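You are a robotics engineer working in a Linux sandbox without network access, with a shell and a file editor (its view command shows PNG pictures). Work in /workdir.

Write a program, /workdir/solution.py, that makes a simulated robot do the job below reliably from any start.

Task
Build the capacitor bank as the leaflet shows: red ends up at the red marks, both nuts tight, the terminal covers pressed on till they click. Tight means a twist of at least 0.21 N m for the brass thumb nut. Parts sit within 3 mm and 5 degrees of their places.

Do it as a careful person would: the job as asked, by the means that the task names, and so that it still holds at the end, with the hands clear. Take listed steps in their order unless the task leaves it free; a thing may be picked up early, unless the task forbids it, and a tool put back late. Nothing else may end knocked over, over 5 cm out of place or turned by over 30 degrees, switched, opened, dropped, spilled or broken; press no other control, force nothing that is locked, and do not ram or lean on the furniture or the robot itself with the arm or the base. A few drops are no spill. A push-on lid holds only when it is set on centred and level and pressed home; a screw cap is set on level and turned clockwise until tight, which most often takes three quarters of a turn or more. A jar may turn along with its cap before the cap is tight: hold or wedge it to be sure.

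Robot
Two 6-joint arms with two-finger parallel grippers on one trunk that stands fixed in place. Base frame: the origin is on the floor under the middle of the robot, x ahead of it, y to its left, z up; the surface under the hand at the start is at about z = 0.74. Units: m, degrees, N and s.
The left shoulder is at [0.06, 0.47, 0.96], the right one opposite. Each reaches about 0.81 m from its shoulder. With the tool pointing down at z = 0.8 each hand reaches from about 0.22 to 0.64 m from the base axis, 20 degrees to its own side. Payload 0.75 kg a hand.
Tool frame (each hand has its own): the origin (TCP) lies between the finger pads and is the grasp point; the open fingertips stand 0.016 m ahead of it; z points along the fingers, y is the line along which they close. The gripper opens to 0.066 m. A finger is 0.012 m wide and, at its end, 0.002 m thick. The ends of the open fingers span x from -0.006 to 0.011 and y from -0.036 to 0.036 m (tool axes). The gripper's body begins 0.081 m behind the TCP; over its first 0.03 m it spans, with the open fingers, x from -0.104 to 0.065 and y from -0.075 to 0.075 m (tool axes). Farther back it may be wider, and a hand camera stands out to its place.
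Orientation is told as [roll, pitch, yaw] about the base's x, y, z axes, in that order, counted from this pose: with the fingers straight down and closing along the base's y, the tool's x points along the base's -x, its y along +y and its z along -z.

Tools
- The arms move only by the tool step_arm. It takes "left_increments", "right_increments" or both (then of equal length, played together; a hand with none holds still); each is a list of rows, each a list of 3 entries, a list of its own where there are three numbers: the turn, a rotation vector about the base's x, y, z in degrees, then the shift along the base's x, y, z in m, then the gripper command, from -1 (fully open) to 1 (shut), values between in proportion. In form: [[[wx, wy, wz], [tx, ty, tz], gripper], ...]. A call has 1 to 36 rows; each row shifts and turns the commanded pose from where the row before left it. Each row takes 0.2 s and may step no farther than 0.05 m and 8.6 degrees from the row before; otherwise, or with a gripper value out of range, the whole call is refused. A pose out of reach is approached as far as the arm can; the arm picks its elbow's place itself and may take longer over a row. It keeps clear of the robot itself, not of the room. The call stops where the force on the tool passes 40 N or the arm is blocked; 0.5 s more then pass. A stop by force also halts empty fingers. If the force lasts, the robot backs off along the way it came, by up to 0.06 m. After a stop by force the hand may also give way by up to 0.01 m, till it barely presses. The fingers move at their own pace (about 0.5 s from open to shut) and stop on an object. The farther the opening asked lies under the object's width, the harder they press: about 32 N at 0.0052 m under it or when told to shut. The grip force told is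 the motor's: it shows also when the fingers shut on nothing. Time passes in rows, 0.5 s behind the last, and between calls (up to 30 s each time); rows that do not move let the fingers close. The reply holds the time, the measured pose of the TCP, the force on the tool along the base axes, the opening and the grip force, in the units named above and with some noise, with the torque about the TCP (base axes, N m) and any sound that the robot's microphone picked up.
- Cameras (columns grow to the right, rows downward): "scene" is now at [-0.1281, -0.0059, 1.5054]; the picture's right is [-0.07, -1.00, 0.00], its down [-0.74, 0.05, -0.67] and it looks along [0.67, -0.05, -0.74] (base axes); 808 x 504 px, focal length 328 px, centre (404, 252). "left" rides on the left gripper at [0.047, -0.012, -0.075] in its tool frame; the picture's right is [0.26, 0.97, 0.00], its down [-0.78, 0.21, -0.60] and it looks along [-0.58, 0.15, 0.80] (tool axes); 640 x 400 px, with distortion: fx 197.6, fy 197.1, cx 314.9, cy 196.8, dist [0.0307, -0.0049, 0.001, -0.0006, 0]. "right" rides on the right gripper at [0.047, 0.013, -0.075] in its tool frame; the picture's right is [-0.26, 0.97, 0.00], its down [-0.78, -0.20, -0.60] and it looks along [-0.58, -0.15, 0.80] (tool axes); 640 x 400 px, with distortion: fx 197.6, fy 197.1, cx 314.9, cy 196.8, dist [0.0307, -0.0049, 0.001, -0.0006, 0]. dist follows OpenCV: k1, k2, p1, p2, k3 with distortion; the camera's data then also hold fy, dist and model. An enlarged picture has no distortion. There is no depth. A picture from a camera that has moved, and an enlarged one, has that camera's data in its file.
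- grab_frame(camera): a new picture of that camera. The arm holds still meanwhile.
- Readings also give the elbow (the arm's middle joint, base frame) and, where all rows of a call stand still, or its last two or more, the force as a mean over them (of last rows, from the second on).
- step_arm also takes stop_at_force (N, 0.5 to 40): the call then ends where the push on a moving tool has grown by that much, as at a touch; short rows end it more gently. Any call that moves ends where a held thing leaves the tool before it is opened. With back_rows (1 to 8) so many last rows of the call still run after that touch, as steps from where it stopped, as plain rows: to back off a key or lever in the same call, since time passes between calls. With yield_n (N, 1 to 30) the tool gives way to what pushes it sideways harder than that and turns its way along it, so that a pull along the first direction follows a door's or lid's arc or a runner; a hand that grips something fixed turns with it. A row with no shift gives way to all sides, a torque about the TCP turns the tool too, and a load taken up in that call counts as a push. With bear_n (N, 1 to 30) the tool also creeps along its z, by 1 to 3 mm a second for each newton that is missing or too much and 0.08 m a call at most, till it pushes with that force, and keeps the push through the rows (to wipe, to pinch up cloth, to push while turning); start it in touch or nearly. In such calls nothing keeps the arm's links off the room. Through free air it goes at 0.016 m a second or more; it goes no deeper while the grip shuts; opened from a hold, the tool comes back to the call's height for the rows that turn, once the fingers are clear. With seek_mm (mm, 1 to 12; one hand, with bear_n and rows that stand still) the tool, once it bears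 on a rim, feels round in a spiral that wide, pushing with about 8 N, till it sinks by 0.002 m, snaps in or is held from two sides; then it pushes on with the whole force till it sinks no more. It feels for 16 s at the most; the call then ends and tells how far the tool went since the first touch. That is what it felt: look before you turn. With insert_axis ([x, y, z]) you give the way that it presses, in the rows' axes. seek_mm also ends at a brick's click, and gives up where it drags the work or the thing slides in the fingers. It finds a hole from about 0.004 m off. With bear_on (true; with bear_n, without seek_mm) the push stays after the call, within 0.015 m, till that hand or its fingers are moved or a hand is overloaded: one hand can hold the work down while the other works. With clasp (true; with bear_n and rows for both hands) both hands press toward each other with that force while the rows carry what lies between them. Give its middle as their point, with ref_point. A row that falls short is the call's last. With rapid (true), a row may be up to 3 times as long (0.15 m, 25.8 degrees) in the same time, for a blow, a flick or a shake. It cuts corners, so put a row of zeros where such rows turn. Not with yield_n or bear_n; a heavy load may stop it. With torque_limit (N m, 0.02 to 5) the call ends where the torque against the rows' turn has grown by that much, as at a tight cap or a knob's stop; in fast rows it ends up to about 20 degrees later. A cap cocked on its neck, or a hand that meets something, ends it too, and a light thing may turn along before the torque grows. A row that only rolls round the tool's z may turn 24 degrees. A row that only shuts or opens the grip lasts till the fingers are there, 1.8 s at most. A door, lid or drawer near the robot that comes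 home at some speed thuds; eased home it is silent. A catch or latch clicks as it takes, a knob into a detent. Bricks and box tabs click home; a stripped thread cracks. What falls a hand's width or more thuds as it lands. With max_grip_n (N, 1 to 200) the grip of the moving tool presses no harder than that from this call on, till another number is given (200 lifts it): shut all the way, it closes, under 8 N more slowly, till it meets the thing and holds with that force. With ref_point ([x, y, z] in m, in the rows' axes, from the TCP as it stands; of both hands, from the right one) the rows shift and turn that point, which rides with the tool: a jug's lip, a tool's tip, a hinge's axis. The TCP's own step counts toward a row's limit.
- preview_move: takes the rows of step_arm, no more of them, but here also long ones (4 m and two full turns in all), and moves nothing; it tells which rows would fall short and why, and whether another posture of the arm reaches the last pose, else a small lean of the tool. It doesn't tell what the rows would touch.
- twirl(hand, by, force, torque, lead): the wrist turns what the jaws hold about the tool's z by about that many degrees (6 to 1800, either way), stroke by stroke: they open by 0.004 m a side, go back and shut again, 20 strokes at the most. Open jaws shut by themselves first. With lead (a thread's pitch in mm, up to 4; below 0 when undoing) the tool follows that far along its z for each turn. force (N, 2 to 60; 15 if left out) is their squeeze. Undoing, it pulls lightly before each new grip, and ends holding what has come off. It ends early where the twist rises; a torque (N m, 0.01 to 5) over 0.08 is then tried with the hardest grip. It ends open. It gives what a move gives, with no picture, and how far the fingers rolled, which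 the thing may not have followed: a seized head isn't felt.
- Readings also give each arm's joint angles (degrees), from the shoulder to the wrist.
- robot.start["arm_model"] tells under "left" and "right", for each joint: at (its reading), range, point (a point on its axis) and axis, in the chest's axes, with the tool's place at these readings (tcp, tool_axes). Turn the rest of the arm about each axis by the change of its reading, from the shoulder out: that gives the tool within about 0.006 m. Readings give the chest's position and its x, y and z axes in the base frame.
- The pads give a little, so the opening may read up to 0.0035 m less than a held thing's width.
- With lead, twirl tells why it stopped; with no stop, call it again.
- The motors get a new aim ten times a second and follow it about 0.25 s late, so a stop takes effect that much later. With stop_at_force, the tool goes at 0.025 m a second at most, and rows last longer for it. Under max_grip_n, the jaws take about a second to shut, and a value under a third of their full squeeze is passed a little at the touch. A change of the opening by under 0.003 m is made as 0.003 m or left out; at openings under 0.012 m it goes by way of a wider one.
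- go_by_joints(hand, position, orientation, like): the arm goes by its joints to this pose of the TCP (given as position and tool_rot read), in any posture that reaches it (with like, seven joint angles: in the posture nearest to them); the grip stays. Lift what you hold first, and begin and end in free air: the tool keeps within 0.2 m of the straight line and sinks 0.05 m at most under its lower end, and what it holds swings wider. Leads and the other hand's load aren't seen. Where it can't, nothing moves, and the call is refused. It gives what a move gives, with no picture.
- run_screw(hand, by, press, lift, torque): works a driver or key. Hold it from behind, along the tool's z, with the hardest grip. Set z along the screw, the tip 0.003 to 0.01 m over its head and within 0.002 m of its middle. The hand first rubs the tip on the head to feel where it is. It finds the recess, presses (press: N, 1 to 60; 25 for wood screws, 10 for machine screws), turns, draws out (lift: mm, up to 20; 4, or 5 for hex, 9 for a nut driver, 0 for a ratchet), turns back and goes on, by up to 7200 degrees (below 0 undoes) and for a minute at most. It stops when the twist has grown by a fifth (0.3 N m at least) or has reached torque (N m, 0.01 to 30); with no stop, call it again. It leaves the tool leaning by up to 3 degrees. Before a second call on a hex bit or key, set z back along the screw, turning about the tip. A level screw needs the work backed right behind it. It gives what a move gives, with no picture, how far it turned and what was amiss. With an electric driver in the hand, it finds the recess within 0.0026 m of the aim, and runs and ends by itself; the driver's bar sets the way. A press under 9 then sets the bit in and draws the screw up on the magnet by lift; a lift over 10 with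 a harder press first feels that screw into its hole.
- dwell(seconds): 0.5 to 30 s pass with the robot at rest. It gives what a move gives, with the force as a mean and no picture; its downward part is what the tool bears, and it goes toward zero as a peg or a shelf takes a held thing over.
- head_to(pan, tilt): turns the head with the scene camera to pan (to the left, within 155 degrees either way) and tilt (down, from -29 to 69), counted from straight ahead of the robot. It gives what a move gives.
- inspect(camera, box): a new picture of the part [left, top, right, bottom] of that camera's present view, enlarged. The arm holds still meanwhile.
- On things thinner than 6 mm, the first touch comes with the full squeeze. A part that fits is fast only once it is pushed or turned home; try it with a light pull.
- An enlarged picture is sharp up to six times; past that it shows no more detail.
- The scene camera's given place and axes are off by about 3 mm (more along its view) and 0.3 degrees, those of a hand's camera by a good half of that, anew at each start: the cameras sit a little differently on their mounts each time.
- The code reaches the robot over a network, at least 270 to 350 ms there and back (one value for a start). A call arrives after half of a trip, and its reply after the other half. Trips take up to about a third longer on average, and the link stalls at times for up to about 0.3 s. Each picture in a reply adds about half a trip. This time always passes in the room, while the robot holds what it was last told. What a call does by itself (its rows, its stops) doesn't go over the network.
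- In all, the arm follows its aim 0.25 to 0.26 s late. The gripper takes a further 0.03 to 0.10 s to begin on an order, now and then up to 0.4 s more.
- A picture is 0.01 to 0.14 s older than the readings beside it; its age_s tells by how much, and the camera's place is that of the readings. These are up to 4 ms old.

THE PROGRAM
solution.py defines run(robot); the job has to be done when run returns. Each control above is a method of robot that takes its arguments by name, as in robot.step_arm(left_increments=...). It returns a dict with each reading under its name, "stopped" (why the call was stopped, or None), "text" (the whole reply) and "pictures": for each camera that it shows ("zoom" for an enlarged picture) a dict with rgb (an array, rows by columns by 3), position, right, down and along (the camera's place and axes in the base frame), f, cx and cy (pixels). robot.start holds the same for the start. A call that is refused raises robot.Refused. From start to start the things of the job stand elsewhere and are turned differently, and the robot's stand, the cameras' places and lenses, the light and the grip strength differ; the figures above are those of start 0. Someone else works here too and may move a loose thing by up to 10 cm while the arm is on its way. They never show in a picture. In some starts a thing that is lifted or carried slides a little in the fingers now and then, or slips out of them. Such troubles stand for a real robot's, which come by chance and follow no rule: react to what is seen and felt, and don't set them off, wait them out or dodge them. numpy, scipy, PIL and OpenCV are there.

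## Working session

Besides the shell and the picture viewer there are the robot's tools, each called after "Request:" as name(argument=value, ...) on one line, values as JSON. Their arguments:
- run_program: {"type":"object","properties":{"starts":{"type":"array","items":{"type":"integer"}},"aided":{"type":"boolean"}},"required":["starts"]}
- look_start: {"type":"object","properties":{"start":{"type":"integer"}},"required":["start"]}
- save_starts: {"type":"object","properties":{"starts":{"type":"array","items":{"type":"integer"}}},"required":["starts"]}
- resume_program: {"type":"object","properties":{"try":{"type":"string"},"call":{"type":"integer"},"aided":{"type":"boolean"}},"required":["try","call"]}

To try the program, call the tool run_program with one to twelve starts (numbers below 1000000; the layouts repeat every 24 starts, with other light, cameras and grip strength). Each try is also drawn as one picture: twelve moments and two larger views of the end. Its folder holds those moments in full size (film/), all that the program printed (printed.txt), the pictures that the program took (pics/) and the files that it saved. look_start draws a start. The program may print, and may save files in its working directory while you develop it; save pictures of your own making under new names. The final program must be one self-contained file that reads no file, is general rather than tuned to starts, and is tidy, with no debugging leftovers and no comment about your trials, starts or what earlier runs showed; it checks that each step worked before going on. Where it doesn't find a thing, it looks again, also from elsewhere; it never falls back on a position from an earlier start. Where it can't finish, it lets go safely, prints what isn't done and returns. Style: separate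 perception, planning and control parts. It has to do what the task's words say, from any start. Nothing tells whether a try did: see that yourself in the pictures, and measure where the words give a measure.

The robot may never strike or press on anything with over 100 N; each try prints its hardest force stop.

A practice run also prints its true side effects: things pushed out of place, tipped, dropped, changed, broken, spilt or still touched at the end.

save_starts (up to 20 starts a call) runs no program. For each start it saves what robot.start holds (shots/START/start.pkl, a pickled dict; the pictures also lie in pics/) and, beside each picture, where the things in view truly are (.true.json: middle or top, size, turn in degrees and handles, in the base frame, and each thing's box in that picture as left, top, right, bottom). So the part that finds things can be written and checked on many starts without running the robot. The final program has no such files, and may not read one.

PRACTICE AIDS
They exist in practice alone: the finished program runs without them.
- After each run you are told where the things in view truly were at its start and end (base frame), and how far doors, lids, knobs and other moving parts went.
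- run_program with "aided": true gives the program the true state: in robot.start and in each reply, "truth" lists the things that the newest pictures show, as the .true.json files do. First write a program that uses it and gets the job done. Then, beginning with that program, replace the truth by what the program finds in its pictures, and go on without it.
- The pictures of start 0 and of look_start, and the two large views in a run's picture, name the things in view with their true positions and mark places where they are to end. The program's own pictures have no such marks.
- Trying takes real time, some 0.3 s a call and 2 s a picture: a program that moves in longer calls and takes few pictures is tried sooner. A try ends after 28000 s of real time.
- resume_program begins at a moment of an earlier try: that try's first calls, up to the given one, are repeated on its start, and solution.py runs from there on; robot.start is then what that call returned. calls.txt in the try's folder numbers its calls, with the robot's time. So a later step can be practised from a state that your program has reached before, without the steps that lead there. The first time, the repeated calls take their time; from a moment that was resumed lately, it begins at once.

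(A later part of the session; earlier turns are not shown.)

```bash
cd /workdir/dev/src; cat 20_vision.py
```

```text
# ======================================================================================
# Perception: fitting shapes to pictures
# ======================================================================================

class Body:
    """A thing with a shape and a believed pose in the base frame."""

    def __init__(self, shape, T, kind=""):
        self.shape, self.T, self.kind = shape, T, kind

    @property
    def p(self):
        return self.T[:3, 3]

    @property
    def axis(self):
        return self.T[:3, 2]


def tints(rgb):
    """The colour qualities of white-balanced pixels (0 to 1), in the order of their numbers."""
    r, g, b = rgb[..., 0], rgb[..., 1], rgb[..., 2]
    warm = np.minimum(r, g)
    low, high = np.minimum(warm, b), np.maximum(np.maximum(r, g), b)
    scale = 1 / (high + 0.06)
    pale = 0.45 * np.log(low + 0.04)
    return np.stack([pale, -0.45 * np.log(high + 0.04),
                     np.maximum((r - np.maximum(g, b)) * scale - 0.15, 0),
                     np.maximum((b - np.maximum(r, g)) * scale, 0),
                     np.maximum((g - np.maximum(r, b)) * scale, 0) * 2,
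                     np.maximum((warm - b - 2 * np.maximum(g - r, 0)) * scale, 0) * 1.2,
                     pale, 0 * pale], -1)


def greyness(rgb):
    """1 for pixels without colour, 0 for those with a clear one."""
    return np.clip((0.42 - np.ptp(rgb, axis=-1) / (rgb.max(-1) + 0.1)) / 0.14, 0, 1)


class View:
    """A picture. Its camera sits at mount in the frame T, which is the hand for a hand's camera."""

    def __init__(self, picture, T, mount, white=(1, 1, 1)):
        self.rgb = picture["rgb"].astype(np.float32) / (255 * np.array(white, np.float32))
        self.focal = np.array([picture["f"], picture.get("fy", picture["f"])])
        self.centre = np.array([picture["cx"], picture["cy"]]) - 0.5
        self.bend = picture.get("dist")
        self.T, self.mount = T, mount
        self.screens = []   # bodies that only hide others
        self.plain = 0.6    # how much a sharp edge counts if its colours are off, as they are in the hand's shade

    @property
    def camera(self):
        return self.T @ self.mount

    def project(self, points):
        """Pixels of points; those behind or far beside the camera come out far off the picture."""
        local = carry(inverse(self.camera), points)
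        flat = local[..., :2] / np.maximum(local[..., 2:], 1e-4)
        if self.bend is not None:
            k1, k2, p1, p2, _ = self.bend
            a, b = flat[..., 0], flat[..., 1]
            square = np.minimum(a * a + b * b, 5.0)
            flat = flat * (1 + k1 * square + k2 * square ** 2)[..., None] + np.stack(
                [2 * p1 * a * b + p2 * (square + 2 * a * a), p1 * (square + 2 * b * b) + 2 * p2 * a * b], -1
            ) * (square < 5.0)[..., None]
        return np.where(local[..., 2:] > 1e-3, flat * self.focal + self.centre, -1e4)

    def rays(self, pixels):
        flat = (np.array(pixels, float) - self.centre) / self.focal
        if self.bend is not None:
            flat = cv2.undistortPoints(flat.reshape(-1, 1, 2), np.eye(3), np.array(self.bend)).reshape(flat.shape)
        return unit(np.concatenate([flat, np.ones_like(flat[..., :1])], -1) @ self.camera[:3, :3].T)

    def on_level(self, pixels, z):
        rays, eye = self.rays(pixels), self.camera[:3, 3]
        return eye + rays * (z - eye[2]) / rays[..., 2:]

    def inside(self, pixels, border=3):
        return ((pixels > border) & (pixels < np.array(self.rgb.shape[1::-1]) - 1 - border)).all(-1)

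    def sample(self, pixels):
        pixels = pixels.astype(np.float32)
        return cv2.remap(self.rgb, pixels[..., 0], pixels[..., 1], cv2.INTER_LINEAR, borderMode=cv2.BORDER_REPLICATE)

    def hidden(self, points, bodies):
        covered = np.zeros(len(points), bool)
        for body in list(bodies) + self.screens:
            back = inverse(body.T)
            open_ones = np.flatnonzero(~covered)
            start = carry(back, points[open_ones])
            ray = carry(back, self.camera[:3, 3]) - start
            for solid in body.shape.solids:
                covered[open_ones[solid.blocks(start, ray)]] = True
        return covered


class Trace:
    """The edges of some bodies that should show in a view."""

    def __init__(self, view, bodies, others=()):
        self.view, self.bodies = view, bodies
        eye = view.camera[:3, 3]
        rows = [body.shape.outline(carry(inverse(body.T), eye)) for body in bodies]
        self.owner = np.repeat(np.arange(len(bodies)), [len(r) for r in rows])
        self.rows = np.vstack(rows)
        self.update()
        self.keep(view.inside(self.pixels) & (self.weight > 0.02) & ((self.tint != PLAIN) | (view.plain > 0)))
        lifted = self.points + 0.5 * MM * (self.world[:, 3] + unit(eye - self.points))
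        self.keep(~view.hidden(lifted, list(bodies) + [b for b in others if b not in bodies]))

    def keep(self, chosen):
        self.rows, self.owner = self.rows[chosen], self.owner[chosen]
        self.update()

    def update(self):
        """Projects the edges anew from the present poses."""
        poses = np.array([body.T for body in self.bodies])[self.owner]
        self.world = np.einsum("nij,nkj->nki", poses[:, :3, :3], self.rows[:, :12].reshape(-1, 4, 3))
        self.points = self.world[:, 0] + poses[:, :3, 3]
        self.tint = self.rows[:, 12].astype(int)
        self.pixels = self.view.project(self.points)
        along, inward = (self.view.project(self.points + 1e-4 * self.world[:, k]) - self.pixels for k in (1, 2))
        self.normal = unit(along[:, ::-1] * (1, -1))
        self.normal *= np.where((self.normal * inward).sum(1) < 0, -1, 1)[:, None]
        self.weight = np.minimum(np.linalg.norm(along, axis=1) / 1e-4 * self.rows[:, 13] / 5, 1.5)

    @property
    def keys(self):
        """For each edge: its tint * 8 + the direction of its normal, in eighths of a turn."""
        return self.tint * 8 + np.round(np.arctan2(self.normal[:, 1], self.normal[:, 0]) / (np.pi / 4)).astype(int) % 8

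    def motion(self, thing):
        """How the pixels move with a twist of a body or of the view (rows by 2 by 6)."""
        camera = self.view.camera
        local = carry(inverse(camera), self.points)
        per_shift = (camera[:3, :2].T[None] - (local[:, :2] / local[:, 2:])[:, :, None] * camera[:3, 2]) \
            * (self.view.focal[0] / local[:, 2])[:, None, None]
        rates = np.concatenate([per_shift, np.cross((self.points - thing.T[:3, 3])[:, None], per_shift)], 2)
        if thing is self.view:
            return -rates
        return rates * np.array([body is thing for body in self.bodies])[self.owner][:, None, None]

    def match(self, reach):
        """Looks for each edge along its normal. Gives the offsets in pixels and how sure each is (0 to 1)."""
        if not len(self.rows):
            return np.zeros(0), np.zeros(0)
        stride = 0.5 if reach < 5 else 1.0
        pad, near = int(2 / stride), int(1 / stride)
        steps = np.arange(-round(reach / stride) - pad, round(reach / stride) + pad + 1) * stride
        line = self.pixels[:, None] + steps[:, None] * self.normal[:, None]
        aside = (np.clip(1.5 * self.weight, 1.1, 2.2)[:, None] * self.normal[:, ::-1] * (1, -1))[:, None]
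        colours = sum(self.view.sample(line + k * aside) for k in (-1, 0, 1)) / 3
        quality = np.take_along_axis(tints(colours), self.tint[:, None, None], 2)[..., 0]
        count, span = len(steps) - 2 * pad, int(np.ceil(1.5 / stride))

        def change(values, offset, width):
            return values[:, pad + offset + width:][:, :count] - values[:, pad + offset - width:][:, :count]

        rise = change(quality, 0, span)
        rise = np.where((self.tint == STEEL)[:, None], np.abs(rise) * greyness(colours[:, 2 * pad:]), rise)
        before, here, after = (np.linalg.norm(change(colours, k, near), axis=2) for k in (-1, 0, 1))
        contrast = here / (colours[:, pad:-pad].mean(2) + 0.15)
        sharp = self.view.plain * np.clip((contrast - 2.2 * np.median(contrast) - 0.01) / 0.06, 0, 1)
        sure = np.maximum(np.clip((rise - 0.02) / 0.13, 0, 1) * (here > 0.025), sharp) * (here >= before) * (here >= after)
        offsets = steps[pad:-pad]
        best = np.argmax(sure * (1 + np.clip(rise, 0, 0.6)) * np.exp(-(offsets / reach) ** 2), 1)
        before, here, after, sure = (a[np.arange(len(best)), best] for a in (before, here, after, sure))
        fine = 0.5 * (before - after) / np.minimum(before - 2 * here + after, -1e-6)
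        return offsets[best] + stride * np.clip(fine, -0.5, 0.5), sure

    def support(self, body=None):
        """The share of the edges that the picture bears out, and how much edge is in sight."""
        offsets, sure = self.match(2.5)
        tolerance = np.clip(0.35 * MM * self.view.focal[0] / np.linalg.norm(self.points - self.view.camera[:3, 3], axis=1), 1.2, 2.2)
        weight = self.weight * np.array([body in (None, b) for b in self.bodies])[self.owner]
        seen = (np.abs(offsets) < tolerance) * np.minimum(2 * sure, 1)
        telling = weight * np.where(self.tint >= STEEL, 0.35, 1)
        return float(telling @ seen / (telling.sum() + 1e-6)), float(weight.sum())


BLUR = 0.4   # pixels by which all edges of a picture may lie inside or outside their true places


def refine(views, bodies, free, others=(), reaches=(6, 3, 2), priors=None):
    """Moves the free things ({view or body: slack}) till the bodies' edges lie on those in the pictures.

    The slack counts from the pose in priors, or else from the present one. Gives the traces and, for each free
    thing, the covariance of its twist.
    """
    origin = {thing: (priors or {}).get(thing, thing.T) for thing in free}
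    ends = np.cumsum([0] + [basis.shape[1] for basis in free.values()])
    part = {thing: slice(a, b) for thing, a, b in zip(free, ends, ends[1:])}
    x = np.concatenate([np.linalg.lstsq(basis, twist_between(origin[thing], thing.T), rcond=None)[0]
                        for thing, basis in free.items()] + [[0]])
    for number, reach in enumerate(reaches):
        if number in (0, len(reaches) - 1):
            traces = [Trace(view, bodies, others) for view in views]
        for _ in range(2):
            rates, offsets, weights = [], [], []
            for trace in traces:
                offset, sure = trace.match(reach)
                rates.append(np.column_stack([np.einsum("ni,nij->nj", trace.normal, trace.motion(thing)) @ basis
                                              for thing, basis in free.items()] + [np.full(len(offset), BLUR)]))
                offsets.append(offset)
                weights.append(sure * trace.weight / 0.45 ** 2)
            rates, offsets, weights = np.vstack(rates), np.concatenate(offsets), np.concatenate(weights)
            step, x[-1] = np.zeros(len(x)), 0
            for width in np.array([0.6, 0.4, 0.25, 0.25]) * reach:
                robust = weights / (1 + ((offsets - rates @ step) / width) ** 2) ** 2
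                firmness = rates.T @ (rates * robust[:, None]) + np.eye(len(x))
                step = np.linalg.solve(firmness, rates.T @ (robust * offsets) - x)
            x = x + step
            for thing, basis in free.items():
                thing.T = nudged(origin[thing], basis @ x[part[thing]])
            for trace in traces:
                trace.update()
    spread = np.linalg.inv(firmness)
    return traces, {thing: basis @ spread[part[thing], part[thing]] @ basis.T for thing, basis in free.items()}


def edges_in(image, low, high):
    """The rows, columns and uphill directions of the edges in an image with one channel or more."""
    dx, dy = (cv2.Sobel(image * 1000, cv2.CV_32F, a, 1 - a).reshape(*image.shape[:2], -1) for a in (1, 0))
    steepest = np.argmax(dx ** 2 + dy ** 2, 2)[..., None]
    dx, dy = (np.take_along_axis(d, steepest, 2)[..., 0] for d in (dx, dy))
    rows, columns = np.nonzero(cv2.Canny(dx.astype(np.int16), dy.astype(np.int16), low, high, L2gradient=True))
    return rows, columns, np.arctan2(dy[rows, columns], dx[rows, columns])


def edge_distances(view, window, keys, shrink):
    """For each key (tint * 8 + direction): the distance from each pixel of the window to such an edge."""
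    (left, top), (right, bottom) = window
    patch = cv2.resize(view.rgb[top:bottom, left:right], None, fx=1 / shrink, fy=1 / shrink,
                       interpolation=cv2.INTER_AREA)
    smooth = cv2.GaussianBlur(patch, (0, 0), 0.8)
    qualities = tints(smooth)
    maps = np.zeros((len(keys),) + patch.shape[:2], np.float32)

    def distances(rows, columns, chosen):
        clear = np.ones(patch.shape[:2], np.uint8)
        clear[rows[chosen], columns[chosen]] = 0
        return np.minimum(cv2.distanceTransform(clear, cv2.DIST_L2, 3), 100) * shrink

    for tint in set(keys // 8):
        rows, columns, heading = edges_in(qualities[..., tint], 200, 330)
        for index in np.flatnonzero(keys // 8 == tint):
            way = keys[index] % 8 * np.pi / 4
            agree = np.cos(heading - way)
            chosen = agree > 0.78
            if tint == STEEL:
                within = patch[(rows + round(2 * np.sin(way))).clip(0, len(patch) - 1),
                               (columns + round(2 * np.cos(way))).clip(0, patch.shape[1] - 1)]
                chosen = (np.abs(agree) > 0.78) & (greyness(within) > 0.5)
            maps[index] = distances(rows, columns, chosen)
    if view.plain:
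        rows, columns, heading = edges_in(0.45 * np.log(smooth + 0.12), 90, 160)
        for way in range(4):
            any_edge = distances(rows, columns, np.abs(np.cos(heading - way * np.pi / 4)) > 0.85)
            maps[keys % 4 == way] = np.minimum(maps[keys % 4 == way], 1.5 * any_edge + 1)
    return maps


def search(view, bodies, thing, basis, others=(), count=1200):
    """Moves one thing (the view or a body), within its slack, to where the edges fit best."""
    trace = Trace(view, bodies, others)
    if len(trace.rows) < 8:
        return
    dice = np.random.default_rng(0)
    if len(trace.rows) > 220:
        trace.keep(dice.choice(len(trace.rows), 220, replace=False, p=trace.weight / trace.weight.sum()))
        trace.weight = np.ones(220)
    rates = trace.motion(thing) @ basis
    metric = np.einsum("nij,nik->jk", rates, rates) / len(rates)
    spread = np.sqrt(np.trace(metric))
    if spread < 1.5:
        return
    limit = np.array(view.rgb.shape[1::-1])
    window = np.clip([trace.pixels.min(0) - 3 * spread - 8, trace.pixels.max(0) + 3 * spread + 8], 0, limit).astype(int)
    keys, layer = np.unique(trace.keys, return_inverse=True)
    shrink = 2 if np.prod(window[1] - window[0]) > 90000 else 1
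    maps = edge_distances(view, window, keys, shrink)
    weight = trace.weight / trace.weight.sum()
    flat_rates = rates.reshape(-1, basis.shape[1]).T.astype(np.float32) / shrink
    base = ((trace.pixels - window[0] + 0.5) / shrink).astype(np.float32)

    def cost(tries, cap):
        at = (base + (tries.astype(np.float32) @ flat_rates).reshape(len(tries), -1, 2)).astype(np.int32)
        far = maps[layer, at[..., 1].clip(0, maps.shape[1] - 1), at[..., 0].clip(0, maps.shape[2] - 1)]
        return np.minimum(far / cap, 1) @ weight + 0.004 * (tries ** 2).sum(1)

    tries = dice.normal(size=(count, basis.shape[1])) * dice.uniform(0.3, 1.6, (count, 1))
    for cap in np.geomspace(max(0.7 * spread, 3.0), 2.5, 7):
        best = tries[np.argsort(cost(tries, cap))[:24]]
        stride = np.linalg.cholesky(np.linalg.inv(np.eye(len(metric)) * 4 + metric / (0.25 * cap) ** 2))
        steps = dice.normal(size=(count // 2, len(metric))) * dice.uniform(0.3, 1.5, (count // 2, 1))
        tries = np.vstack([best, best[dice.integers(24, size=count // 2)] + steps @ stride.T])
    thing.T = nudged(thing.T, basis @ tries[np.argmin(cost(tries, 2.5))])


def locate(view, bodies, thing, basis, others=(), also=None):
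    """Searches for the pose of one thing and refines it, along with the things in also ({thing: slack})."""
    priors = {thing: thing.T}
    search(view, bodies, thing, basis, others)
    (trace,), spreads = refine([view], bodies, {thing: basis, **(also or {})}, others, priors=priors)
    return trace, spreads[thing]
```

```bash
cd /workdir/dev/src; cat 25_finder.py 40_arm.py 45_room.py
```

```text
# ======================================================================================
# Perception: finding the parts on the table
# ======================================================================================

TABLE = 0.74
BENCH = np.array([[0.20, -0.66], [0.78, 0.40]])   # the corners of the stretch of table that is searched
COUNTS = {"holder": 1, "bar": 1, "spacer": 1, "cell": 6, "link": 5, "red terminal": 1, "white terminal": 1, "nut": 2,
          "red cover": 1, "black cover": 1}
ON_SIDE = turn(Y * np.pi / 2)
UPSIDE_DOWN = turn(X * np.pi)


def rest_poses(kind, fallen=False):
    """The ways in which a part may lie over the base's origin: as it was laid out, or after a fall."""
    def ways(height, R=np.eye(3), yaws=(0,)):
        return [pose((0, 0, TABLE + height * MM), turn(Z * yaw * DEG) @ R) for yaw in yaws]

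    if kind == "holder":
        return ways(14, yaws=[a + b for a in (0, 180) for b in range(-6, 7, 3)])
    if kind in ("spacer", "bar"):
        return ways(20, yaws=range(-90, 90, 3) if fallen else range(-9, 10, 3))
    if kind == "cell":
        return ways(52) + ways(52, UPSIDE_DOWN) + ways(23, ON_SIDE, range(0, 360, 18))
    if kind == "link":
        return ways(2.5 if fallen else 16.5, yaws=range(0, 180, 12))
    if not fallen:
        return ways(0)
    if kind == "nut":
        return ways(13, UPSIDE_DOWN) + ways(13.5, ON_SIDE, range(0, 360, 30))
    if kind.endswith("cover"):
        return ways(20.8, UPSIDE_DOWN) + ways(10, ON_SIDE, range(0, 360, 30))
    return ways(13, turn(Y * 108 * DEG), range(0, 360, 24))


def lying_slack(body, shift_mm, yaw_deg, height_mm=1.0, tilt_deg=0.3):
    """The slack of a thing that lies on something level."""
    return slack(np.array([shift_mm, shift_mm, height_mm]), np.array([tilt_deg, tilt_deg, yaw_deg]))


def stitch(wide, tiles):
    """Joins enlarged pictures, given by their boxes, into one, with the brightness of the wide picture."""
    boxes = np.array(list(tiles))
    zoom = round(next(iter(tiles.values()))["f"] / wide["f"])
    left, top = boxes[:, :2].min(0)
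    rgb = np.zeros((*(boxes[:, 2:].max(0) - (left, top))[::-1] * zoom, 3), np.float32)
    for (x0, y0, x1, y1), tile in tiles.items():
        model = wide["rgb"][y0:y1, x0:x1]
        small = cv2.resize(tile["rgb"], model.shape[1::-1], interpolation=cv2.INTER_AREA)
        fair = np.maximum(model, small).max(2) < 245
        gain = (model[fair].sum(0) + 1.0) / (small[fair].sum(0) + 1.0)
        rgb[(y0 - top) * zoom:(y1 - top) * zoom, (x0 - left) * zoom:(x1 - left) * zoom] = tile["rgb"] * gain
    return dict(wide, rgb=rgb, f=wide["f"] * zoom, cx=(wide["cx"] - left) * zoom, cy=(wide["cy"] - top) * zoom)


def white_of(view):
    """The colour in which a camera sees the pale table."""
    spots = np.stack(np.meshgrid(*np.linspace(*BENCH, 60).T, [TABLE]), -1).reshape(-1, 3)
    pixels = view.project(spots)
    colours = view.sample(pixels[view.inside(pixels)][None])[0]
    colours = colours[(colours.max(1) < 0.98) & (colours.min(1) > 0.55 * colours.max(1))]
    white = np.median(colours[colours.sum(1) >= np.median(colours.sum(1))], 0) if len(colours) > 30 else np.ones(3)
    return white / white.max()


def overlap(a, b):
    """Whether two bodies take up the same room."""
    return size(a.p - b.p) < 18 * MM or any(one.shape.distance(carry(inverse(one.T), other.p + 3 * MM * Z)) < 0
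                                            for one, other in ((a, b), (b, a)))


def level_grid(half, step):
    steps = np.arange(-half, half + step / 2, step)
    return np.stack(np.meshgrid(steps, steps, [0]), -1).reshape(-1, 3)


class Finder:
    """Searches a view for parts, by the distance of their edges from those in the picture."""

    PATCH, STEP, SHRINK = 0.15, 0.005, 2

    def __init__(self, view):
        self.view = view
        self.maps = edge_distances(view, ((0, 0), view.rgb.shape[1::-1]), np.arange(56), self.SHRINK)

    def misfit(self, points, keys, offsets, reach):
        """How far the edge points, at each offset, lie from like edges in the picture: 0 to 1 at reach."""
        view = self.view
        local = carry(inverse(view.camera), points).astype(np.float32) \
            + (offsets @ view.camera[:3, :3]).astype(np.float32)[:, None]
        columns, rows = (((local[..., k] / local[..., 2] * view.focal[k] + view.centre[k] + 0.5) / self.SHRINK)
                         .astype(np.int32).clip(0, self.maps.shape[2 - k] - 1) for k in (0, 1))
        return np.minimum(self.maps[keys, rows, columns] / (reach * view.focal[0] / local[0, 0, 2]), 1).mean(1)

    def guesses(self, kind, rests, area, screens):
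        """Poses that a kind of part may have within an area, the likeliest first."""
        dice, coarse, fine = np.random.default_rng(0), [], []
        offsets = level_grid(self.PATCH / 2, self.STEP)
        for x, y in itertools.product(*(np.arange(a, b, self.PATCH) + self.PATCH / 2 for a, b in area.T)):
            spots = offsets + (x, y, rests[0][2, 3] + 0.012)
            taken = self.view.hidden(spots, screens) | (spots[:, :2] > area[1]).any(1) \
                | ~self.view.inside(self.view.project(spots))
            for rest in rests:
                body = Body(SHAPES[kind], shifted(rest, (x, y, 0)))
                trace = Trace(self.view, [body])
                if len(trace.rows) < 12 or taken.all():
                    continue
                trace.keep(dice.choice(len(trace.rows), 64, p=trace.weight / trace.weight.sum()))
                cost = self.misfit(trace.points, trace.keys, offsets, 1.4 * self.STEP) + taken
                for _ in range(6):
                    best = np.argmin(cost)
                    coarse.append((cost[best], shifted(body.T, offsets[best]), trace.points - body.p, trace.keys))
                    cost[np.abs(offsets - offsets[best]).max(1) < 0.015] = 1
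        offsets = level_grid(self.STEP, self.STEP / 4)
        for _, T, spokes, keys in sorted(coarse, key=lambda item: item[0])[:400]:
            yaws = [turn(Z * k * min(0.002 / np.abs(spokes).max(), 0.06)) for k in range(-3, 4)]
            cost = np.array([self.misfit(T[:3, 3] + spokes @ R.T, keys, offsets, 0.5 * self.STEP) for R in yaws])
            yaw, best = np.unravel_index(np.argmin(cost), cost.shape)
            fine.append((cost.min(), shifted(turned(T, yaws[yaw], T[:3, 3]), offsets[best])))
        return [T for _, T in sorted(fine, key=lambda item: item[0])]

    def mark(self, body, others):
        """How well the picture bears a body out; a half-hidden one counts for less."""
        share, in_sight = Trace(self.view, [body], others).support()
        return share * np.interp(in_sight / (Trace(self.view, [body]).weight.sum() + 1e-6), (0, 0.4, 1), (0, 0.8, 1))

    def find(self, kind, count, known, area=BENCH, fallen=False):
        """Up to count parts of a kind, other than the known bodies."""
        long = kind in ("holder", "spacer", "bar")
        tried, pool, sure = [], [], []
        for T in self.guesses(kind, rest_poses(kind, fallen), area, [b for b in known if not len(b.shape.edges)]):
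            body = Body(SHAPES[kind], T, kind)
            if sum(size(T[:3, 3] - p) < 0.015 for p in tried) > 2 or any(overlap(body, b) for b in known + sure):
                continue
            tried.append(body.p)
            locate(self.view, [body], body, lying_slack(body, 3, 1.5 if long else 8), known + sure)
            if not any(overlap(body, b) for b in known):
                pool.append(body)
                if self.mark(body, known + sure) > {"cell": 0.68, "link": 0.8}.get(kind, 0.88 if long else 0.75) and not any(overlap(body, b) for b in sure):
                    sure.append(body)
            if len(sure) == count or len(tried) > 12 + 6 * count:
                break
        found = []
        while pool and len(found) < count:
            marks = [self.mark(body, known + found) for body in pool]
            note(kind, np.sort(marks)[::-1][:3], len(tried), pool[np.argmax(marks)].p)  #DEV
            if max(marks) < (0.7 if kind == "link" else 0.55):
                break
            found.append(pool[np.argmax(marks)])
            pool = [body for body in pool if not overlap(body, found[-1])]
        return found
# ======================================================================================
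# Planning: the arm's kinematics and how it truly stands
# ======================================================================================

def about(axis, a):
    c, s = np.cos(a), np.sin(a)
    i, j = (axis + 1) % 3, (axis + 2) % 3
    R = np.eye(3)
    R[i, i], R[i, j], R[j, i], R[j, j] = c, -s, s, c
    return R


class Chain:
    """The six joints of an arm: waist, shoulder, elbow, forearm roll, wrist pitch, wrist roll."""

    UPPER, BENT, FORE, HAND = np.hypot(0.0596, 0.3), np.arctan2(0.0596, 0.3), 0.3, 0.1998
    TOOL = about(1, np.pi / 2)
    LOW = np.array([-150, -95, 2, -168, 3, -168]) * DEG
    HIGH = np.array([150, 70, 170, 168, 124, 168]) * DEG

    def __init__(self, shoulder):
        self.shoulder = np.array(shoulder, float)

    def unfold(self, q):
        """The tool's pose, the elbow, the wrist and the joints' axes."""
        waist = about(2, q[0])
        elbow = self.shoulder + self.UPPER * (waist @ about(1, q[1] + self.BENT))[:, 2]
        forearm = waist @ about(1, q[1] + q[2] - np.pi / 2)
        wrist = elbow + self.FORE * forearm[:, 0]
        pitched = forearm @ about(0, q[3]) @ about(1, q[4])
        T = pose(wrist + self.HAND * pitched[:, 0], pitched @ about(0, q[5]) @ self.TOOL)
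        return T, elbow, wrist, np.array([Z, waist[:, 1], waist[:, 1], forearm[:, 0], pitched[:, 1], pitched[:, 0]])

    def pose(self, q):
        return self.unfold(q)[0]

    def rates(self, q):
        """The tool's twist for a unit turn of each joint, as columns."""
        T, elbow, wrist, axes = self.unfold(q)
        pivots = np.array([self.shoulder, self.shoulder, elbow, wrist, wrist, wrist])
        return np.vstack([np.cross(axes, T[:3, 3] - pivots).T, axes.T])

    def joints(self, T):
        """The joint angles for a pose; out of reach, those of the arm stretched toward it."""
        way = T[:3, 3] - self.HAND * T[:3, 2] - self.shoulder
        bend = np.arccos(np.clip((way @ way - self.UPPER ** 2 - self.FORE ** 2) / (2 * self.UPPER * self.FORE), -1, 1))
        tilt = np.arctan2(size(way[:2]), way[2]) \
            - np.arctan2(self.FORE * np.sin(bend), self.UPPER + self.FORE * np.cos(bend))
        waist = np.arctan2(way[1], way[0])
        M = (about(2, waist) @ about(1, tilt + bend - np.pi / 2)).T @ T[:3, :3] @ self.TOOL.T
        return np.array([waist, tilt - self.BENT, bend + self.BENT, np.arctan2(M[1, 0], -M[2, 0]),
                         np.arccos(np.clip(M[0, 0], -1, 1)), np.arctan2(M[0, 1], M[0, 2])])

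    def ease(self, q):
        """How far the joints are from their ends, from a straight elbow and from a straight wrist."""
        return min((q - self.LOW).min(), (self.HIGH - q).min(), q[2] - self.BENT - 12 * DEG, q[4] - 14 * DEG)


class Calibration:
    """What the pictures have taught about an arm: the errors of its joints, its camera's mount and its stand."""

    SPREAD = np.r_[np.array([1.0, 0.6, 0.7, 2.5, 1.8, 2.2]) * DEG, [1.7 * MM] * 3, [0.2 * DEG] * 3,
                   np.array([9, 7, 5]) * MM, [0.4 * DEG] * 3]
    DRIFT = np.r_[[0] * 3, [0.06 * DEG] * 3, [0] * 6, [0.4 * MM] * 3, [0] * 3]   # in 0.1 m of travel

    def __init__(self, chain, mount):
        self.chain, self.given_mount = chain, mount
        self.errors, self.doubt = np.zeros(18), np.diag(self.SPREAD ** 2)

    @property
    def stand(self):
        return shifted(turned(np.eye(4), turn(self.errors[15:]), self.chain.shoulder), self.errors[12:15])

    @property
    def mount(self):
        return pose(self.errors[6:9], turn(self.errors[9:12])) @ self.given_mount

    def pose(self, q):
        """Where the tool truly is at these joint readings."""
        return self.stand @ self.chain.pose(q + self.errors[:6])

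    def joints(self, T):
        return self.chain.joints(inverse(self.stand) @ T) - self.errors[:6]

    def rates(self, q):
        T, stand = self.pose(q), np.eye(6)
        stand[:3, 3:] = np.cross(np.eye(3), T[:3, 3] - self.chain.shoulder).T
        return np.hstack([self.chain.rates(q + self.errors[:6]), np.kron(np.eye(2), T[:3, :3]), stand])

    def slack(self, q):
        rates = self.rates(q)
        return np.linalg.cholesky(rates @ self.doubt @ rates.T + covariance(slack(0.4, 0.15)))

    def travel(self, distance):
        self.doubt += np.diag(self.DRIFT ** 2) * min(distance / 0.1, 1.5)

    def learn(self, q, camera, doubt):
        """Takes in a sighting: the camera's true pose at these readings, and the covariance of the tool's twist."""
        before = self.errors.copy()
        for _ in range(3):
            rates = self.rates(q)
            gain = self.doubt @ rates.T @ np.linalg.inv(rates @ self.doubt @ rates.T + doubt)
            miss = twist_between(self.pose(q), camera @ inverse(self.mount))
            self.errors = before + gain @ (miss + rates @ (self.errors - before))
        self.doubt = self.doubt - gain @ rates @ self.doubt

    def learn_height(self, q, miss):
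        """Takes in a touch: the tool stands higher by miss than was thought."""
        rate = self.rates(q)[2] - np.r_[[0] * 6, self.pose(q)[2, :3], [0] * 9]
        gain = self.doubt @ rate / (rate @ self.doubt @ rate + (0.25 * MM) ** 2)
        self.errors, self.doubt = self.errors + gain * miss, self.doubt - np.outer(gain, rate @ self.doubt)
# ======================================================================================
# Planning: keeping clear of things
# ======================================================================================

def hand_bodies(T, opening):
    return [Body(HAND, T)] + [Body(FINGERS[side], T @ pose(Y * side * opening / 2)) for side in FINGERS]


def arm_bodies(calibration, q, opening):
    """The hand, its fingers, the forearm and the upper arm."""
    _, elbow, wrist, _ = calibration.chain.unfold(q + calibration.errors[:6])
    ends = carry(calibration.stand, [wrist, elbow, calibration.chain.shoulder])
    return hand_bodies(calibration.pose(q), opening) + [Body(LIMB, pose(a, swing(Z, b - a))) for a, b in zip(ends, ends[1:])]


class Room:
    """The things that a moving arm has to keep clear of."""

    FAR = 0.05

    def __init__(self, bodies, walls):
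        self.cloud = np.vstack([np.zeros((0, 3))] + [carry(body.T, body.shape.probes) for body in bodies])
        self.walls = walls

    def clearance(self, movers, floor=TABLE):
        least = self.FAR
        for mover in movers:
            low, high = mover.shape.bounds
            local = carry(inverse(mover.T), self.cloud)
            local = local[((local > low - least) & (local < high + least)).all(1)]
            probes = carry(mover.T, mover.shape.probes)
            least = min(least, probes[:, 2].min() - floor, mover.shape.distance(local).min(initial=least),
                        *(wall.shape.distance(carry(inverse(wall.T), probes)).min() for wall in self.walls))
        return least


def plan_route(calibration, room, movers, start, goal):
    """Postures from start to goal that keep the bodies movers(q) clear. The lowest way that does, or None."""
    ends = [calibration.pose(q) for q in (start, goal)]
    tight = [room.clearance(movers(q), TABLE + 0.015) for q in (start, goal)]

    def raised(T, lift):
        back = (calibration.chain.shoulder - T[:3, 3]) * (1, 1, 0)
        for pull in (0, 0.3, 0.6, 1.0):
            q = calibration.joints(shifted(T, lift * Z + unit(back) * min(lift * pull, max(size(back) - 0.25, 0))))
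            if calibration.chain.ease(q) > -6 * DEG and q[4] < calibration.chain.HIGH[4] and q[2] > calibration.chain.BENT + 4 * DEG:
                return q

    def margin(way):
        least = 1.0
        for a, b in zip(way, way[1:]):
            for share in np.linspace(0, 1, int(np.abs(b - a).max() / 0.05) + 2)[1:]:
                q = a + share * (b - a)
                gone = [size(twist_between(calibration.pose(q), T) * np.repeat([1, 0.1], 3)) for T in ends]
                needed = min(0.022, *(gap - 0.004 + 0.25 * distance for gap, distance in zip(tight, gone)))
                least = min(least, room.clearance(movers(q), TABLE + 0.015) - needed)
                if least < best[0]:
                    return least
        return least

    best = -0.012, None
    for lifts in sorted(itertools.product((0, 0.03, 0.06, 0.1, 0.15, 0.21), repeat=2), key=sum):
        way = [start] + [raised(T, lift) for T, lift in zip(ends, lifts) if lift] + [goal]
        spare = -1 if any(q is None for q in way) else margin(way)
        if spare > best[0]:
            best = spare, way[1:]
        if spare >= 0:
            break
    return best[1]
```

```bash
cd /workdir/dev/src; cat 50_grips.py 60_control.py
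```

```text
# ======================================================================================
# Planning: the leaflet's steps, and how to hold each part
# ======================================================================================

class Place:
    """Where a part belongs in the holder's frame, how deep it sinks in its guides, and the places it is slipped over."""

    def __init__(self, name, kind, y, z, depth, over=(), rest=0, R=np.eye(3)):
        self.name, self.kind, self.T, self.depth = name, kind, pose((0, y * MM, z * MM), R), depth * MM
        self.rest = rest * MM   # how far above its place the part stops, till it is screwed or pressed down
        self.over, self.part = over, None


def leaflet():
    cells = [Place(f"cell {k + 1}", "cell", y, 45, 8, R=end_frame((-1) ** k)[:3, :3]) for k, y in enumerate(SLOTS)]
    red, white = (Place(kind, kind, SLOTS[k], 85, 4.5, [cells[k]]) for kind, k in (("red terminal", 0), ("white terminal", 5)))
    return [*(Place(f"bottom link {k + 1}", "link", SLOTS[2 * k] - 26, 2.5, 4.5) for k in range(3)),
            *cells,
            Place("spacer", "spacer", 0, 67, 54),
            *(Place(f"top link {k // 2 + 1}", "link", SLOTS[k] - 26, 87.5, 4.5, cells[k:k + 2]) for k in (1, 3)),
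            red, white,
            Place("clamp bar", "bar", 0, 95, 28),
            *(Place(f"nut {k + 1}", "nut", y, 100, 18, rest=8) for k, y in enumerate(POSTS[::-1])),
            Place("red cover", "red cover", SLOTS[0], 102.5, 16, [red]),
            Place("black cover", "black cover", SLOTS[5], 102.5, 16, [white])]


TIP = 16.3 * MM   # from the tool's origin to the fingertips
WIDEST = 66 * MM
PLATES = ("link", "spacer", "bar")
# By a kind's last word, in millimetres: the width gripped, the height of the pinch, the lowest height of a fingertip.
PINCH = {"link": (23.8, 0, -1.8), "spacer": (58, 0, -7), "bar": (34, 0, -10), "terminal": (18, 11, 6.3),
         "nut": (27.1, 8.4, 3), "cover": (20, 13, 6), "cell": (46, 26, 12)}


def width_of(kind):
    return PINCH[kind.split()[-1]][0] * MM


def tool_pose(p, forward, closing):
    forward = unit(forward)
    closing = unit(closing - np.dot(closing, forward) * forward)
    return pose(p, np.array([np.cross(closing, forward), closing, forward]).T)


def spins(kind):
    """The turns about its own axis that leave a part as it is."""
    return [pose(R=about(2, a * DEG)) for a in range(0, 360, 180 if kind in PLATES else 15)]


def guides(part):
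    """The points of a part that meet its guides first."""
    low, high = part.shape.bounds
    ends = {"link": 0.03, "spacer": 0.184, "bar": 0.184}.get(part.kind, 0)
    return carry(part.T, [(0, y, (low if part.axis[2] > 0 else high)[2]) for y in {-ends, ends}])


def grips_from_above(kind):
    """Tool poses in an upright part's frame, each with a cost. The hand may lean along the pads, or across on a bar."""
    width, height, lowest = np.array(PINCH[kind.split()[-1]]) * MM
    for lean, tilt in itertools.product(np.arange(-35, 36, 5) * DEG, np.array([-20, -15, -10, 0, 10, 15, 20] if kind == "bar" else [0]) * DEG):
        T = pose(Z * height, about(1, tilt) @ about(0, lean)) @ tool_pose((0, 0, 0), -Z, X)
        corner = abs(T[2, 0]) * 6 * MM + abs(T[2, 1]) * width / 2
        reach = (height - lowest - corner) / -T[2, 2] if kind != "cell" else height - lowest
        yield (lean / (22 * DEG)) ** 2 + (tilt / (15 * DEG)) ** 2, T @ pose(Z * (reach - TIP))


def end_frame(end):
    """A cell's frame turned so that its z points to an end (1 red, -1 white)."""
    return pose(R=np.eye(3) if end > 0 else UPSIDE_DOWN)


def grips_on_lying(cell, end):
    """Tool poses on a lying cell that leave one end free for the other hand, each with a cost."""
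    way = end * cell.axis
    across = unit(np.cross(way, Z))
    for lean, tilt, side in itertools.product(np.arange(0, 51, 10) * DEG, np.arange(-36, 37, 6) * DEG, (1, -1)):
        R = turn(way * tilt) @ turn(across * lean)
        T = tool_pose(cell.p - 10 * MM * way, R @ -Z, R @ across * side)
        yield ((lean - 10 * DEG) / (35 * DEG)) ** 2 + (tilt / (16 * DEG)) ** 2, T @ pose(Z * (5.5 * MM - TIP))


def backed(T, distance, toward=None):
    """A tool pose drawn back between the pads: along the fingers, or as nearly toward a direction as may be."""
    way = -T[:3, 2] if toward is None else unit(toward - (toward @ T[:3, 1]) * T[:3, 1])
    return shifted(T, way * distance)


def strain(arm, T):
    """How awkward a pose is for an arm: infinite out of reach."""
    q = arm.calibration.joints(T)
    if arm.chain.ease(q) < 0:
        return np.inf
    q = q / DEG
    return (max(62 - q[2], 0) / 20) ** 2 + (max(35 - q[4], q[4] - 108, 0) / 15) ** 2 + (q[3] / 120) ** 2 + (q[5] / 150) ** 4


def crowding(arm, room, T, opening, floor=TABLE + 0.015):
    """How close to other things a hand comes at a pose: infinite if it touches."""
    hand, *fingers, forearm, _ = arm_bodies(arm.calibration, arm.calibration.joints(T), opening)
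    gaps = room.clearance([hand, forearm], floor), room.clearance(fingers, 0)
    if gaps[0] < 0.001 or gaps[1] < -0.0015:
        return np.inf
    return (max(0.016 - gaps[0], 0) / 0.008) ** 2 + (max(0.005 - gaps[1], 0) / 0.004) ** 2


def cheapest(options, surcharge):
    """Of (cost, option) pairs, that with the least cost + surcharge(option). The cost is infinite if none will do."""
    best = np.inf, None
    for cost, option in sorted(options, key=lambda pair: pair[0]):
        if cost >= best[0]:
            break
        total = cost + surcharge(option)
        if total < best[0]:
            best = total, option
    return best


def best_stance(arm, room, options, opening, rise):
    """Of (cost, tool pose) pairs, the best to come down on from rise above."""
    options = [(cost + (strain(arm, T) + strain(arm, shifted(T, Z * rise))) / 2, T) for cost, T in options]
    return cheapest(options, lambda T: max(crowding(arm, room, backed(T, gap, Z), opening) for gap in (0.004, rise / 2)))


def stances(kind, T, grip):
    """The tool poses that hold a part at pose T with one grip."""
    return [(0, T @ spin @ grip) for spin in spins(kind)]


def upright(T):
    """The same body's frame with its z upward."""
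    return T @ end_frame(T[2, 2])


def plan_carry(arm, room, part, goal, rise):
    """The cost of taking an upright part to a goal with one hand, and the tool's pose to pick it up."""
    width, picks = width_of(part.kind), {}

    def both_ends(option):
        number, grip = option
        cost, picks[number] = best_stance(arm, room, stances(part.kind, upright(part.T), grip), width + 0.014, 0.045)
        if goal is None or cost == np.inf:
            return cost
        return cost + 1.5 * best_stance(arm, room, stances(part.kind, goal, grip), width + 0.006, rise)[0]

    cost, option = cheapest([(cost, (k, grip)) for k, (cost, grip) in enumerate(grips_from_above(part.kind))], both_ends)
    return cost, picks[option[0]] if option else None


def plan_cell(arms, rooms, cell, goal):
    """The cost of bringing a cell to a goal, the hand to pick it up and that hand's pose."""
    left, right = arms
    top = np.sign(goal[2, 2])
    if abs(cell.axis[2]) > 0.7:
        flip = cell.axis[2] * top < 0
        options = [(extra, arm, plan_carry(arm, room, cell, None if flip or arm is left else upright(goal), 0.03))
                   for arm, room, extra in zip(arms, rooms, (0, 40) if flip else (60, 8))]
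    else:
        options = [(extra, arm, best_stance(arm, room, grips_on_lying(cell, end * top), 0.06, 0.045))
                   for arm, room, end, extra in ((left, rooms[0], 1, 5), (left, rooms[0], -1, 17), (right, rooms[1], -1, 15))]
    return min(((cost + extra, arm, tool) for extra, arm, (cost, tool) in options), key=lambda option: option[0])


def plan_handover(giver, taker, room, grip):
    """The cost of passing a cell in the air to a grip (in the cell's frame, at any spin), and both tools' poses."""
    grips = {giver: inverse(giver.hold), taker: grip}
    axial = max(grips, key=lambda arm: abs(grips[arm][2, 2]) + 0.1 * (arm.side == "right"))
    aside, to_end = np.sign(axial.chain.shoulder[1]), end_frame(-grips[axial][2, 2])
    around, gaps = spins("cell")[::2], []
    for spin in around:
        pairs = [(backed(grips[giver], a), backed(spin @ grip, b)) for a, b in ((0, 0), (0.03, 0), (0, 0.03))]
        gaps.append(min(Room(hand_bodies(give, WIDEST), []).clearance(hand_bodies(take, WIDEST), -1) for give, take in pairs))
    tight = np.where(np.array(gaps) > 0.006, (np.maximum(0.025 - np.array(gaps), 0) / 0.008) ** 2, np.inf)
    options, count = [], len(around)
    if tight.min() == np.inf:
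        return np.inf, None
    for x, y, z, heading, rise in itertools.product((0.31, 0.37), (-0.08, -0.02, 0.04), (0.85, 0.88, 0.92, 0.97),
                                                    (90, 125), (0, 25, 50)):
        frame = pose((x, y, z), about(2, aside * heading * DEG) @ about(1, (90 - rise) * DEG)) @ to_end
        gives, takes = ([frame @ spin @ held for spin in around] for held in grips.values())
        costs = np.add.outer([strain(giver, T) for T in gives], [strain(taker, T) for T in takes]) \
            + tight[(np.arange(count) - np.arange(count)[:, None]) % count] + (z - 0.85) / 0.04
        options += [(costs.flat[k], (gives[k // count], takes[k % count])) for k in np.argsort(costs, None)[:10]]

    def surcharge(poses):
        cost = 0
        for arm, T in zip(grips, poses):
            cost += strain(arm, backed(T, 0.06)) / 2
            if cost < np.inf:
                cost += crowding(arm, room, T, WIDEST, TABLE + 0.03)
        return cost

    return cheapest(options, surcharge)


def passing_grips(taker, room, goal):
    """The grips, in a cell's frame, by which a hand may take it over on the way to its goal. The best come first."""
    top = np.sign(goal[2, 2])
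    along = tool_pose(Z * (PINCH["cell"][2] * MM + TIP), -Z, X)
    if taker.side == "left":
        return [end_frame(-top) @ along] + [tool_pose(X * (TIP - 6 * MM), -X, Y * side) for side in (1, -1)]
    costs = [(cost + 1.5 * best_stance(taker, room, stances("cell", upright(goal), grip), 0.052, 0.03)[0], grip)
             for cost, grip in grips_from_above("cell")]
    final = [grip for cost, grip in sorted(costs, key=lambda pair: pair[0])[:4] if cost < np.inf]
    return [end_frame(top) @ grip for grip in final] + [end_frame(-top) @ along]


def turning_stance(arm, nut, seat):
    """The lean and the tool's pose for turning a nut on its post: as upright as the reach allows, the wrist mid-way."""
    knurl = np.r_[seat[:2, 3], nut.p[2] + PINCH["nut"][1] * MM]
    out = unit((knurl - arm.chain.shoulder) * (1, 1, 0))
    for lean in np.arange(0, 45, 0.5) * DEG:
        lowest = seat[2, 3] + max(4 * MM, 2.5 * MM + 21 * MM * np.sin(lean))
        T = tool_pose(knurl, np.sin(lean) * out - np.cos(lean) * Z, np.cross(Z, out)) \
            @ pose(Z * (min(knurl[2] - lowest, 8 * MM) - TIP))
        if arm.calibration.joints(T)[2] > arm.chain.BENT + 24 * DEG:
            break
    return lean, T
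# ======================================================================================
# Control: moving the arms and taking pictures
# ======================================================================================

class Trouble(Exception):
    """A step didn't work out."""


def camera_pose(picture):
    axes = np.array([picture["right"], picture["down"], picture["along"]]).T
    return pose(picture["position"], Rotation.from_matrix(axes).as_matrix())


def read_pose(reply, side):
    tilt = Rotation.from_euler("xyz", reply[side + "_tool_rot"], degrees=True).as_matrix()
    return pose(reply[side + "_position"], tilt @ np.diag([-1.0, 1, -1]))


def grip_command(opening):
    return float(np.clip((0.0325 - opening) / 0.0335, -1, 1))


class Arm:
    """One arm. Its soft joints sag and stick, so each command leads its joint by an amount that is learnt on the way."""

    def __init__(self, rig, side):
        start = rig.robot.start
        self.rig, self.side = rig, side
        self.chain = Chain(np.array(start["chest position"]) + (0.06, 0.47 if side == "left" else -0.47, 0))
        self.calibration = Calibration(self.chain, inverse(read_pose(start, side)) @ camera_pose(start["pictures"][side]))
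        self.q, self.grip = self.chain.joints(read_pose(start, side)), -1.0
        self.load, self.hold = None, None   # the body in the hand and its pose in the tool's frame
        self.trim = np.zeros((2, 6))        # what the leads lack, going backward and forward
        self.take(start)
        self.recall_command()

    @property
    def T(self):
        return self.calibration.pose(self.q)

    def take(self, reply):
        self.opening, self.force = reply[self.side + "_grip_width"], np.array(reply[self.side + "_force"])
        self.torque = np.array(reply[self.side + "_ft_torque"])
        self.stands_at(read_pose(reply, self.side))

    def stands_at(self, read):
        self.calibration.travel(size(twist_between(self.chain.pose(self.q), read) * np.repeat([1, 0.2], 3)))
        self.q = self.chain.joints(read)
        if self.load:
            self.load.T = self.T @ self.hold

    def bodies(self, q=None, opening=None):
        """The arm's own bodies and what it holds, at a posture."""
        q = self.q if q is None else q
        load = [Body(self.load.shape, self.calibration.pose(q) @ self.hold)] if self.load else []
        return load + arm_bodies(self.calibration, q, self.opening if opening is None else opening)

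    def lead(self, q, heading):
        """The command less the joint angle, for joints that go forward (1), backward (-1) or rest (0)."""
        _, elbow, wrist, _ = self.chain.unfold(q)
        reach, forearm = (size((wrist - joint)[:2]) for joint in (self.chain.shoulder, elbow))
        sag, play = np.array([[0, -3.1 * reach, -1.5 * forearm, 0, 0, 0], [0.08, 2.3 * reach, 1.4 * forearm, 0, 0, 0]]) * DEG
        return sag + play * heading + self.trim.mean(0) + np.diff(self.trim, axis=0)[0] * heading / 2

    def recall_command(self):
        """Reckons the present command from the friction that shows in the force reading. For a hand in free air."""
        _, elbow, wrist, axes = self.chain.unfold(self.q)
        torques = [axis @ np.cross(wrist - joint, self.force) for axis, joint in zip(axes, [self.chain.shoulder] * 2 + [elbow])]
        self.command = self.chain.pose(self.q + self.lead(self.q, 0) + np.r_[(0, 0.2, 0) - np.multiply(torques, (0.23, 0.33, 0.15)), 0, 0, 0] * DEG)

    def row(self, T):
        """The row that takes the command to a pose, rounded as the robot rounds it."""
        step = twist_between(self.command, T)
        shift, spin = step[:3].round(4), (step[3:] / DEG).round(2)
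        self.command = nudged(self.command, np.r_[shift, spin * DEG])
        return [spin.tolist(), shift.tolist(), self.grip]

    def between(self, start, goal, pace):
        """Joint commands from one to another, at most pace metres apart."""
        twists = np.array([self.chain.rates(q) @ (goal - start) for q in np.linspace(start, goal, 9)])
        count = int(max(np.linalg.norm(twists[:, :3], axis=1).max() / pace, np.abs(goal - start).max() / 0.2,
                        np.linalg.norm(twists[:, 3:], axis=1).max() / min(pace * 6, 0.135))) + 1
        return list(np.linspace(start, goal, count + 1)[1:])

    def send(self, poses, **options):
        for first in range(0, len(poses), 36):
            reply = self.rig.call("step_arm", **{self.side + "_increments": [self.row(T) for T in poses[first:first + 36]]}, **options)
            if f"{self.side} hand out of reach" in reply["text"]:
                reply = dict(reply, stopped="out of reach")
            if reply["stopped"]:
                self.command = self.chain.pose(self.q)
                break
        return reply

    def follow(self, postures, pace=0.03, free=True, **options):
        """Moves through postures. In free air it learns from how far it falls short."""
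        path, last = [self.chain.joints(self.command)], self.q
        for q in postures:
            heading = np.clip((q - last) / (0.06 * DEG), -1, 1)
            taken_up = last + self.lead(last, heading)
            if np.abs(taken_up - path[-1]).max() > 0.6 * DEG and free:
                path += self.between(path[-1], taken_up, 0.04)
            path += self.between(path[-1], q + self.lead(q, heading), pace)
            last = q
        if np.abs(path[-1] - path[-2]).max() > 1.2 * DEG:
            path[-1:] = [path[-2] + share * (path[-1] - path[-2]) for share in (0.55, 0.85, 1, 1)]
        reply = self.send([self.chain.pose(q) for q in path[1:]], **options)
        if free and np.abs(last - self.q).max() > 2.5 * DEG:
            self.recall_command()
        elif free and not reply["stopped"]:
            shares = np.clip([-heading, heading], 0, 1)
            shares[:, 3:] = 1
            self.trim = np.clip(self.trim + 0.55 * shares * np.clip(last - self.q, -0.6 * DEG, 0.6 * DEG), -1.5 * DEG, 1.5 * DEG)
        return reply

    def line(self, goal):
        """Postures along the straight way to a pose."""
        way = twist_between(self.T, goal)
        count = int(max(size(way[:3]) / 0.02, size(way[3:]) / 0.2)) + 1
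        return [self.calibration.joints(nudged(self.T, way * k / count)) for k in range(1, count + 1)]

    def glide(self, goal, pace=0.01, **options):
        return self.follow(self.line(goal), pace, **options)

    def steer(self, goal, points=None, **options):
        """A short, exact move. Where a big joint would hardly turn, it rests, and the wrist places the points instead."""
        step = self.calibration.joints(goal) - self.q
        resting = np.r_[(step[:3] > np.array([-0.1, -0.4, -0.25]) * DEG) & (step[:3] < np.array([0.1, 0.05, 0.25]) * DEG), [False] * 3]
        rates = self.chain.rates(self.q)
        arms = (carry(self.T, [Z * TIP]) if points is None else points) - self.T[:3, 3]
        effect = np.vstack([(rates[:3] + np.cross(rates[3:].T, way).T) * [[1], [1], [0.35]] for way in arms] + [rates[3:] * 0.015])
        step[~resting] = np.linalg.lstsq(effect[:, ~resting], effect @ step, rcond=None)[0]
        step[resting] = 0
        return self.follow([self.q + step], 0.008 if size(goal[:3, 3] - self.T[:3, 3]) > 0.008 else 0.003, **options)

    def roll(self, to, pace=22 * DEG, **options):
        """Turns only the last joint, to an angle."""
        sweep = to - self.chain.joints(self.command)[5]
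        count = int(abs(sweep) / pace) + 1
        return self.send([self.command @ pose(R=about(2, sweep * min(k + 1, count) / count)) for k in range(count + 1)], **options)

    def relax(self):
        """Takes the strain off the joints."""
        self.follow([self.q], free=False)

    def set_grip(self, grip, **options):
        self.grip = grip
        return self.send([self.command] * 3, **options)


class Rig:
    """The robot: its two arms and its cameras."""

    def __init__(self, robot):
        self.robot = robot
        self.arms = {side: Arm(self, side) for side in ("left", "right")}
        self.left, self.right = self.arms.values()
        self.wide = dict(robot.start["pictures"])   # the last whole picture of each camera
        self.white = {}
        self.scene_error = np.eye(4)

    def partner(self, arm):
        return self.left if arm is self.right else self.right

    def call(self, name, **arguments):
        reply = getattr(self.robot, name)(**arguments)
        if "left_position" in reply:
            for arm in self.arms.values():
                arm.take(reply)
        return reply

    def as_view(self, camera, picture):
        arm, white = self.arms.get(camera), self.white.get(camera, (1, 1, 1))
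        if arm is None:
            view = View(picture, self.scene_error @ camera_pose(picture), np.eye(4), white)
        else:
            view = View(picture, arm.T, arm.calibration.mount, white)
        for other in self.arms.values():
            own = arm_bodies(other.calibration, other.q, other.opening)
            view.screens += own[1:3] if other is arm else own
        return view

    def picture(self, camera, box=None):
        if box is None:
            picture = self.wide[camera] = self.call("grab_frame", camera=camera)["pictures"][camera]
        else:
            picture = self.call("inspect", camera=camera, box=[int(edge) for edge in box])["pictures"]["zoom"]
        if camera in self.arms:
            self.arms[camera].stands_at(camera_pose(picture) @ inverse(self.arms[camera].calibration.given_mount))
        return picture

    def view(self, camera):
        picture = self.picture(camera)
        if camera not in self.white:
            self.white[camera] = white_of(self.as_view(camera, picture))
        return self.as_view(camera, picture)

    def extent(self, camera, points):
        """The corners of the box round some points in a camera's picture, and that picture's size."""
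        frame = np.array(self.wide[camera]["rgb"].shape[1::-1])
        pixels = self.as_view(camera, self.wide[camera]).project(points)
        pixels = pixels[pixels[:, 0] > -1e4].clip(0, frame)
        return (pixels.min(0), pixels.max(0), frame) if len(pixels) else (0 * frame, frame, frame)

    def close_up(self, camera, bodies, margin=0.008):
        """An enlarged view of some bodies."""
        points = np.vstack([carry(body.T, body.shape.probes[::5]) for body in bodies])
        low, high, frame = self.extent(camera, np.vstack([points + margin * way for way in (X, -X, Y, -Y)]))
        span = (frame * np.clip(((high - low) / frame).max(), 1 / 6, 0.95)).astype(int)
        corner = ((low + high - span) / 2).clip(0, frame - span).astype(int)
        return self.as_view(camera, self.picture(camera, [*corner, *(corner + span)]))

    def panorama(self, area):
        """The scene camera's view of an area of the table, enlarged four times."""
        self.view("scene")
        corners = [(x, y, z) for x, y in itertools.product(*area.T) for z in (TABLE, TABLE + 0.08)]
        low, high, frame = self.extent("scene", np.array(corners))
        span, tiles = frame // 4, {}
        for corner in itertools.product(*(range(int(a), int(b), c) for a, b, c in zip(low, high, span))):
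            corner = np.minimum(corner, frame - span)
            tiles[(*corner, *(corner + span))] = self.picture("scene", [*corner, *(corner + span)])
        view = self.as_view("scene", stitch(self.wide["scene"], tiles))
        view.plain = 0.0
        return view
```

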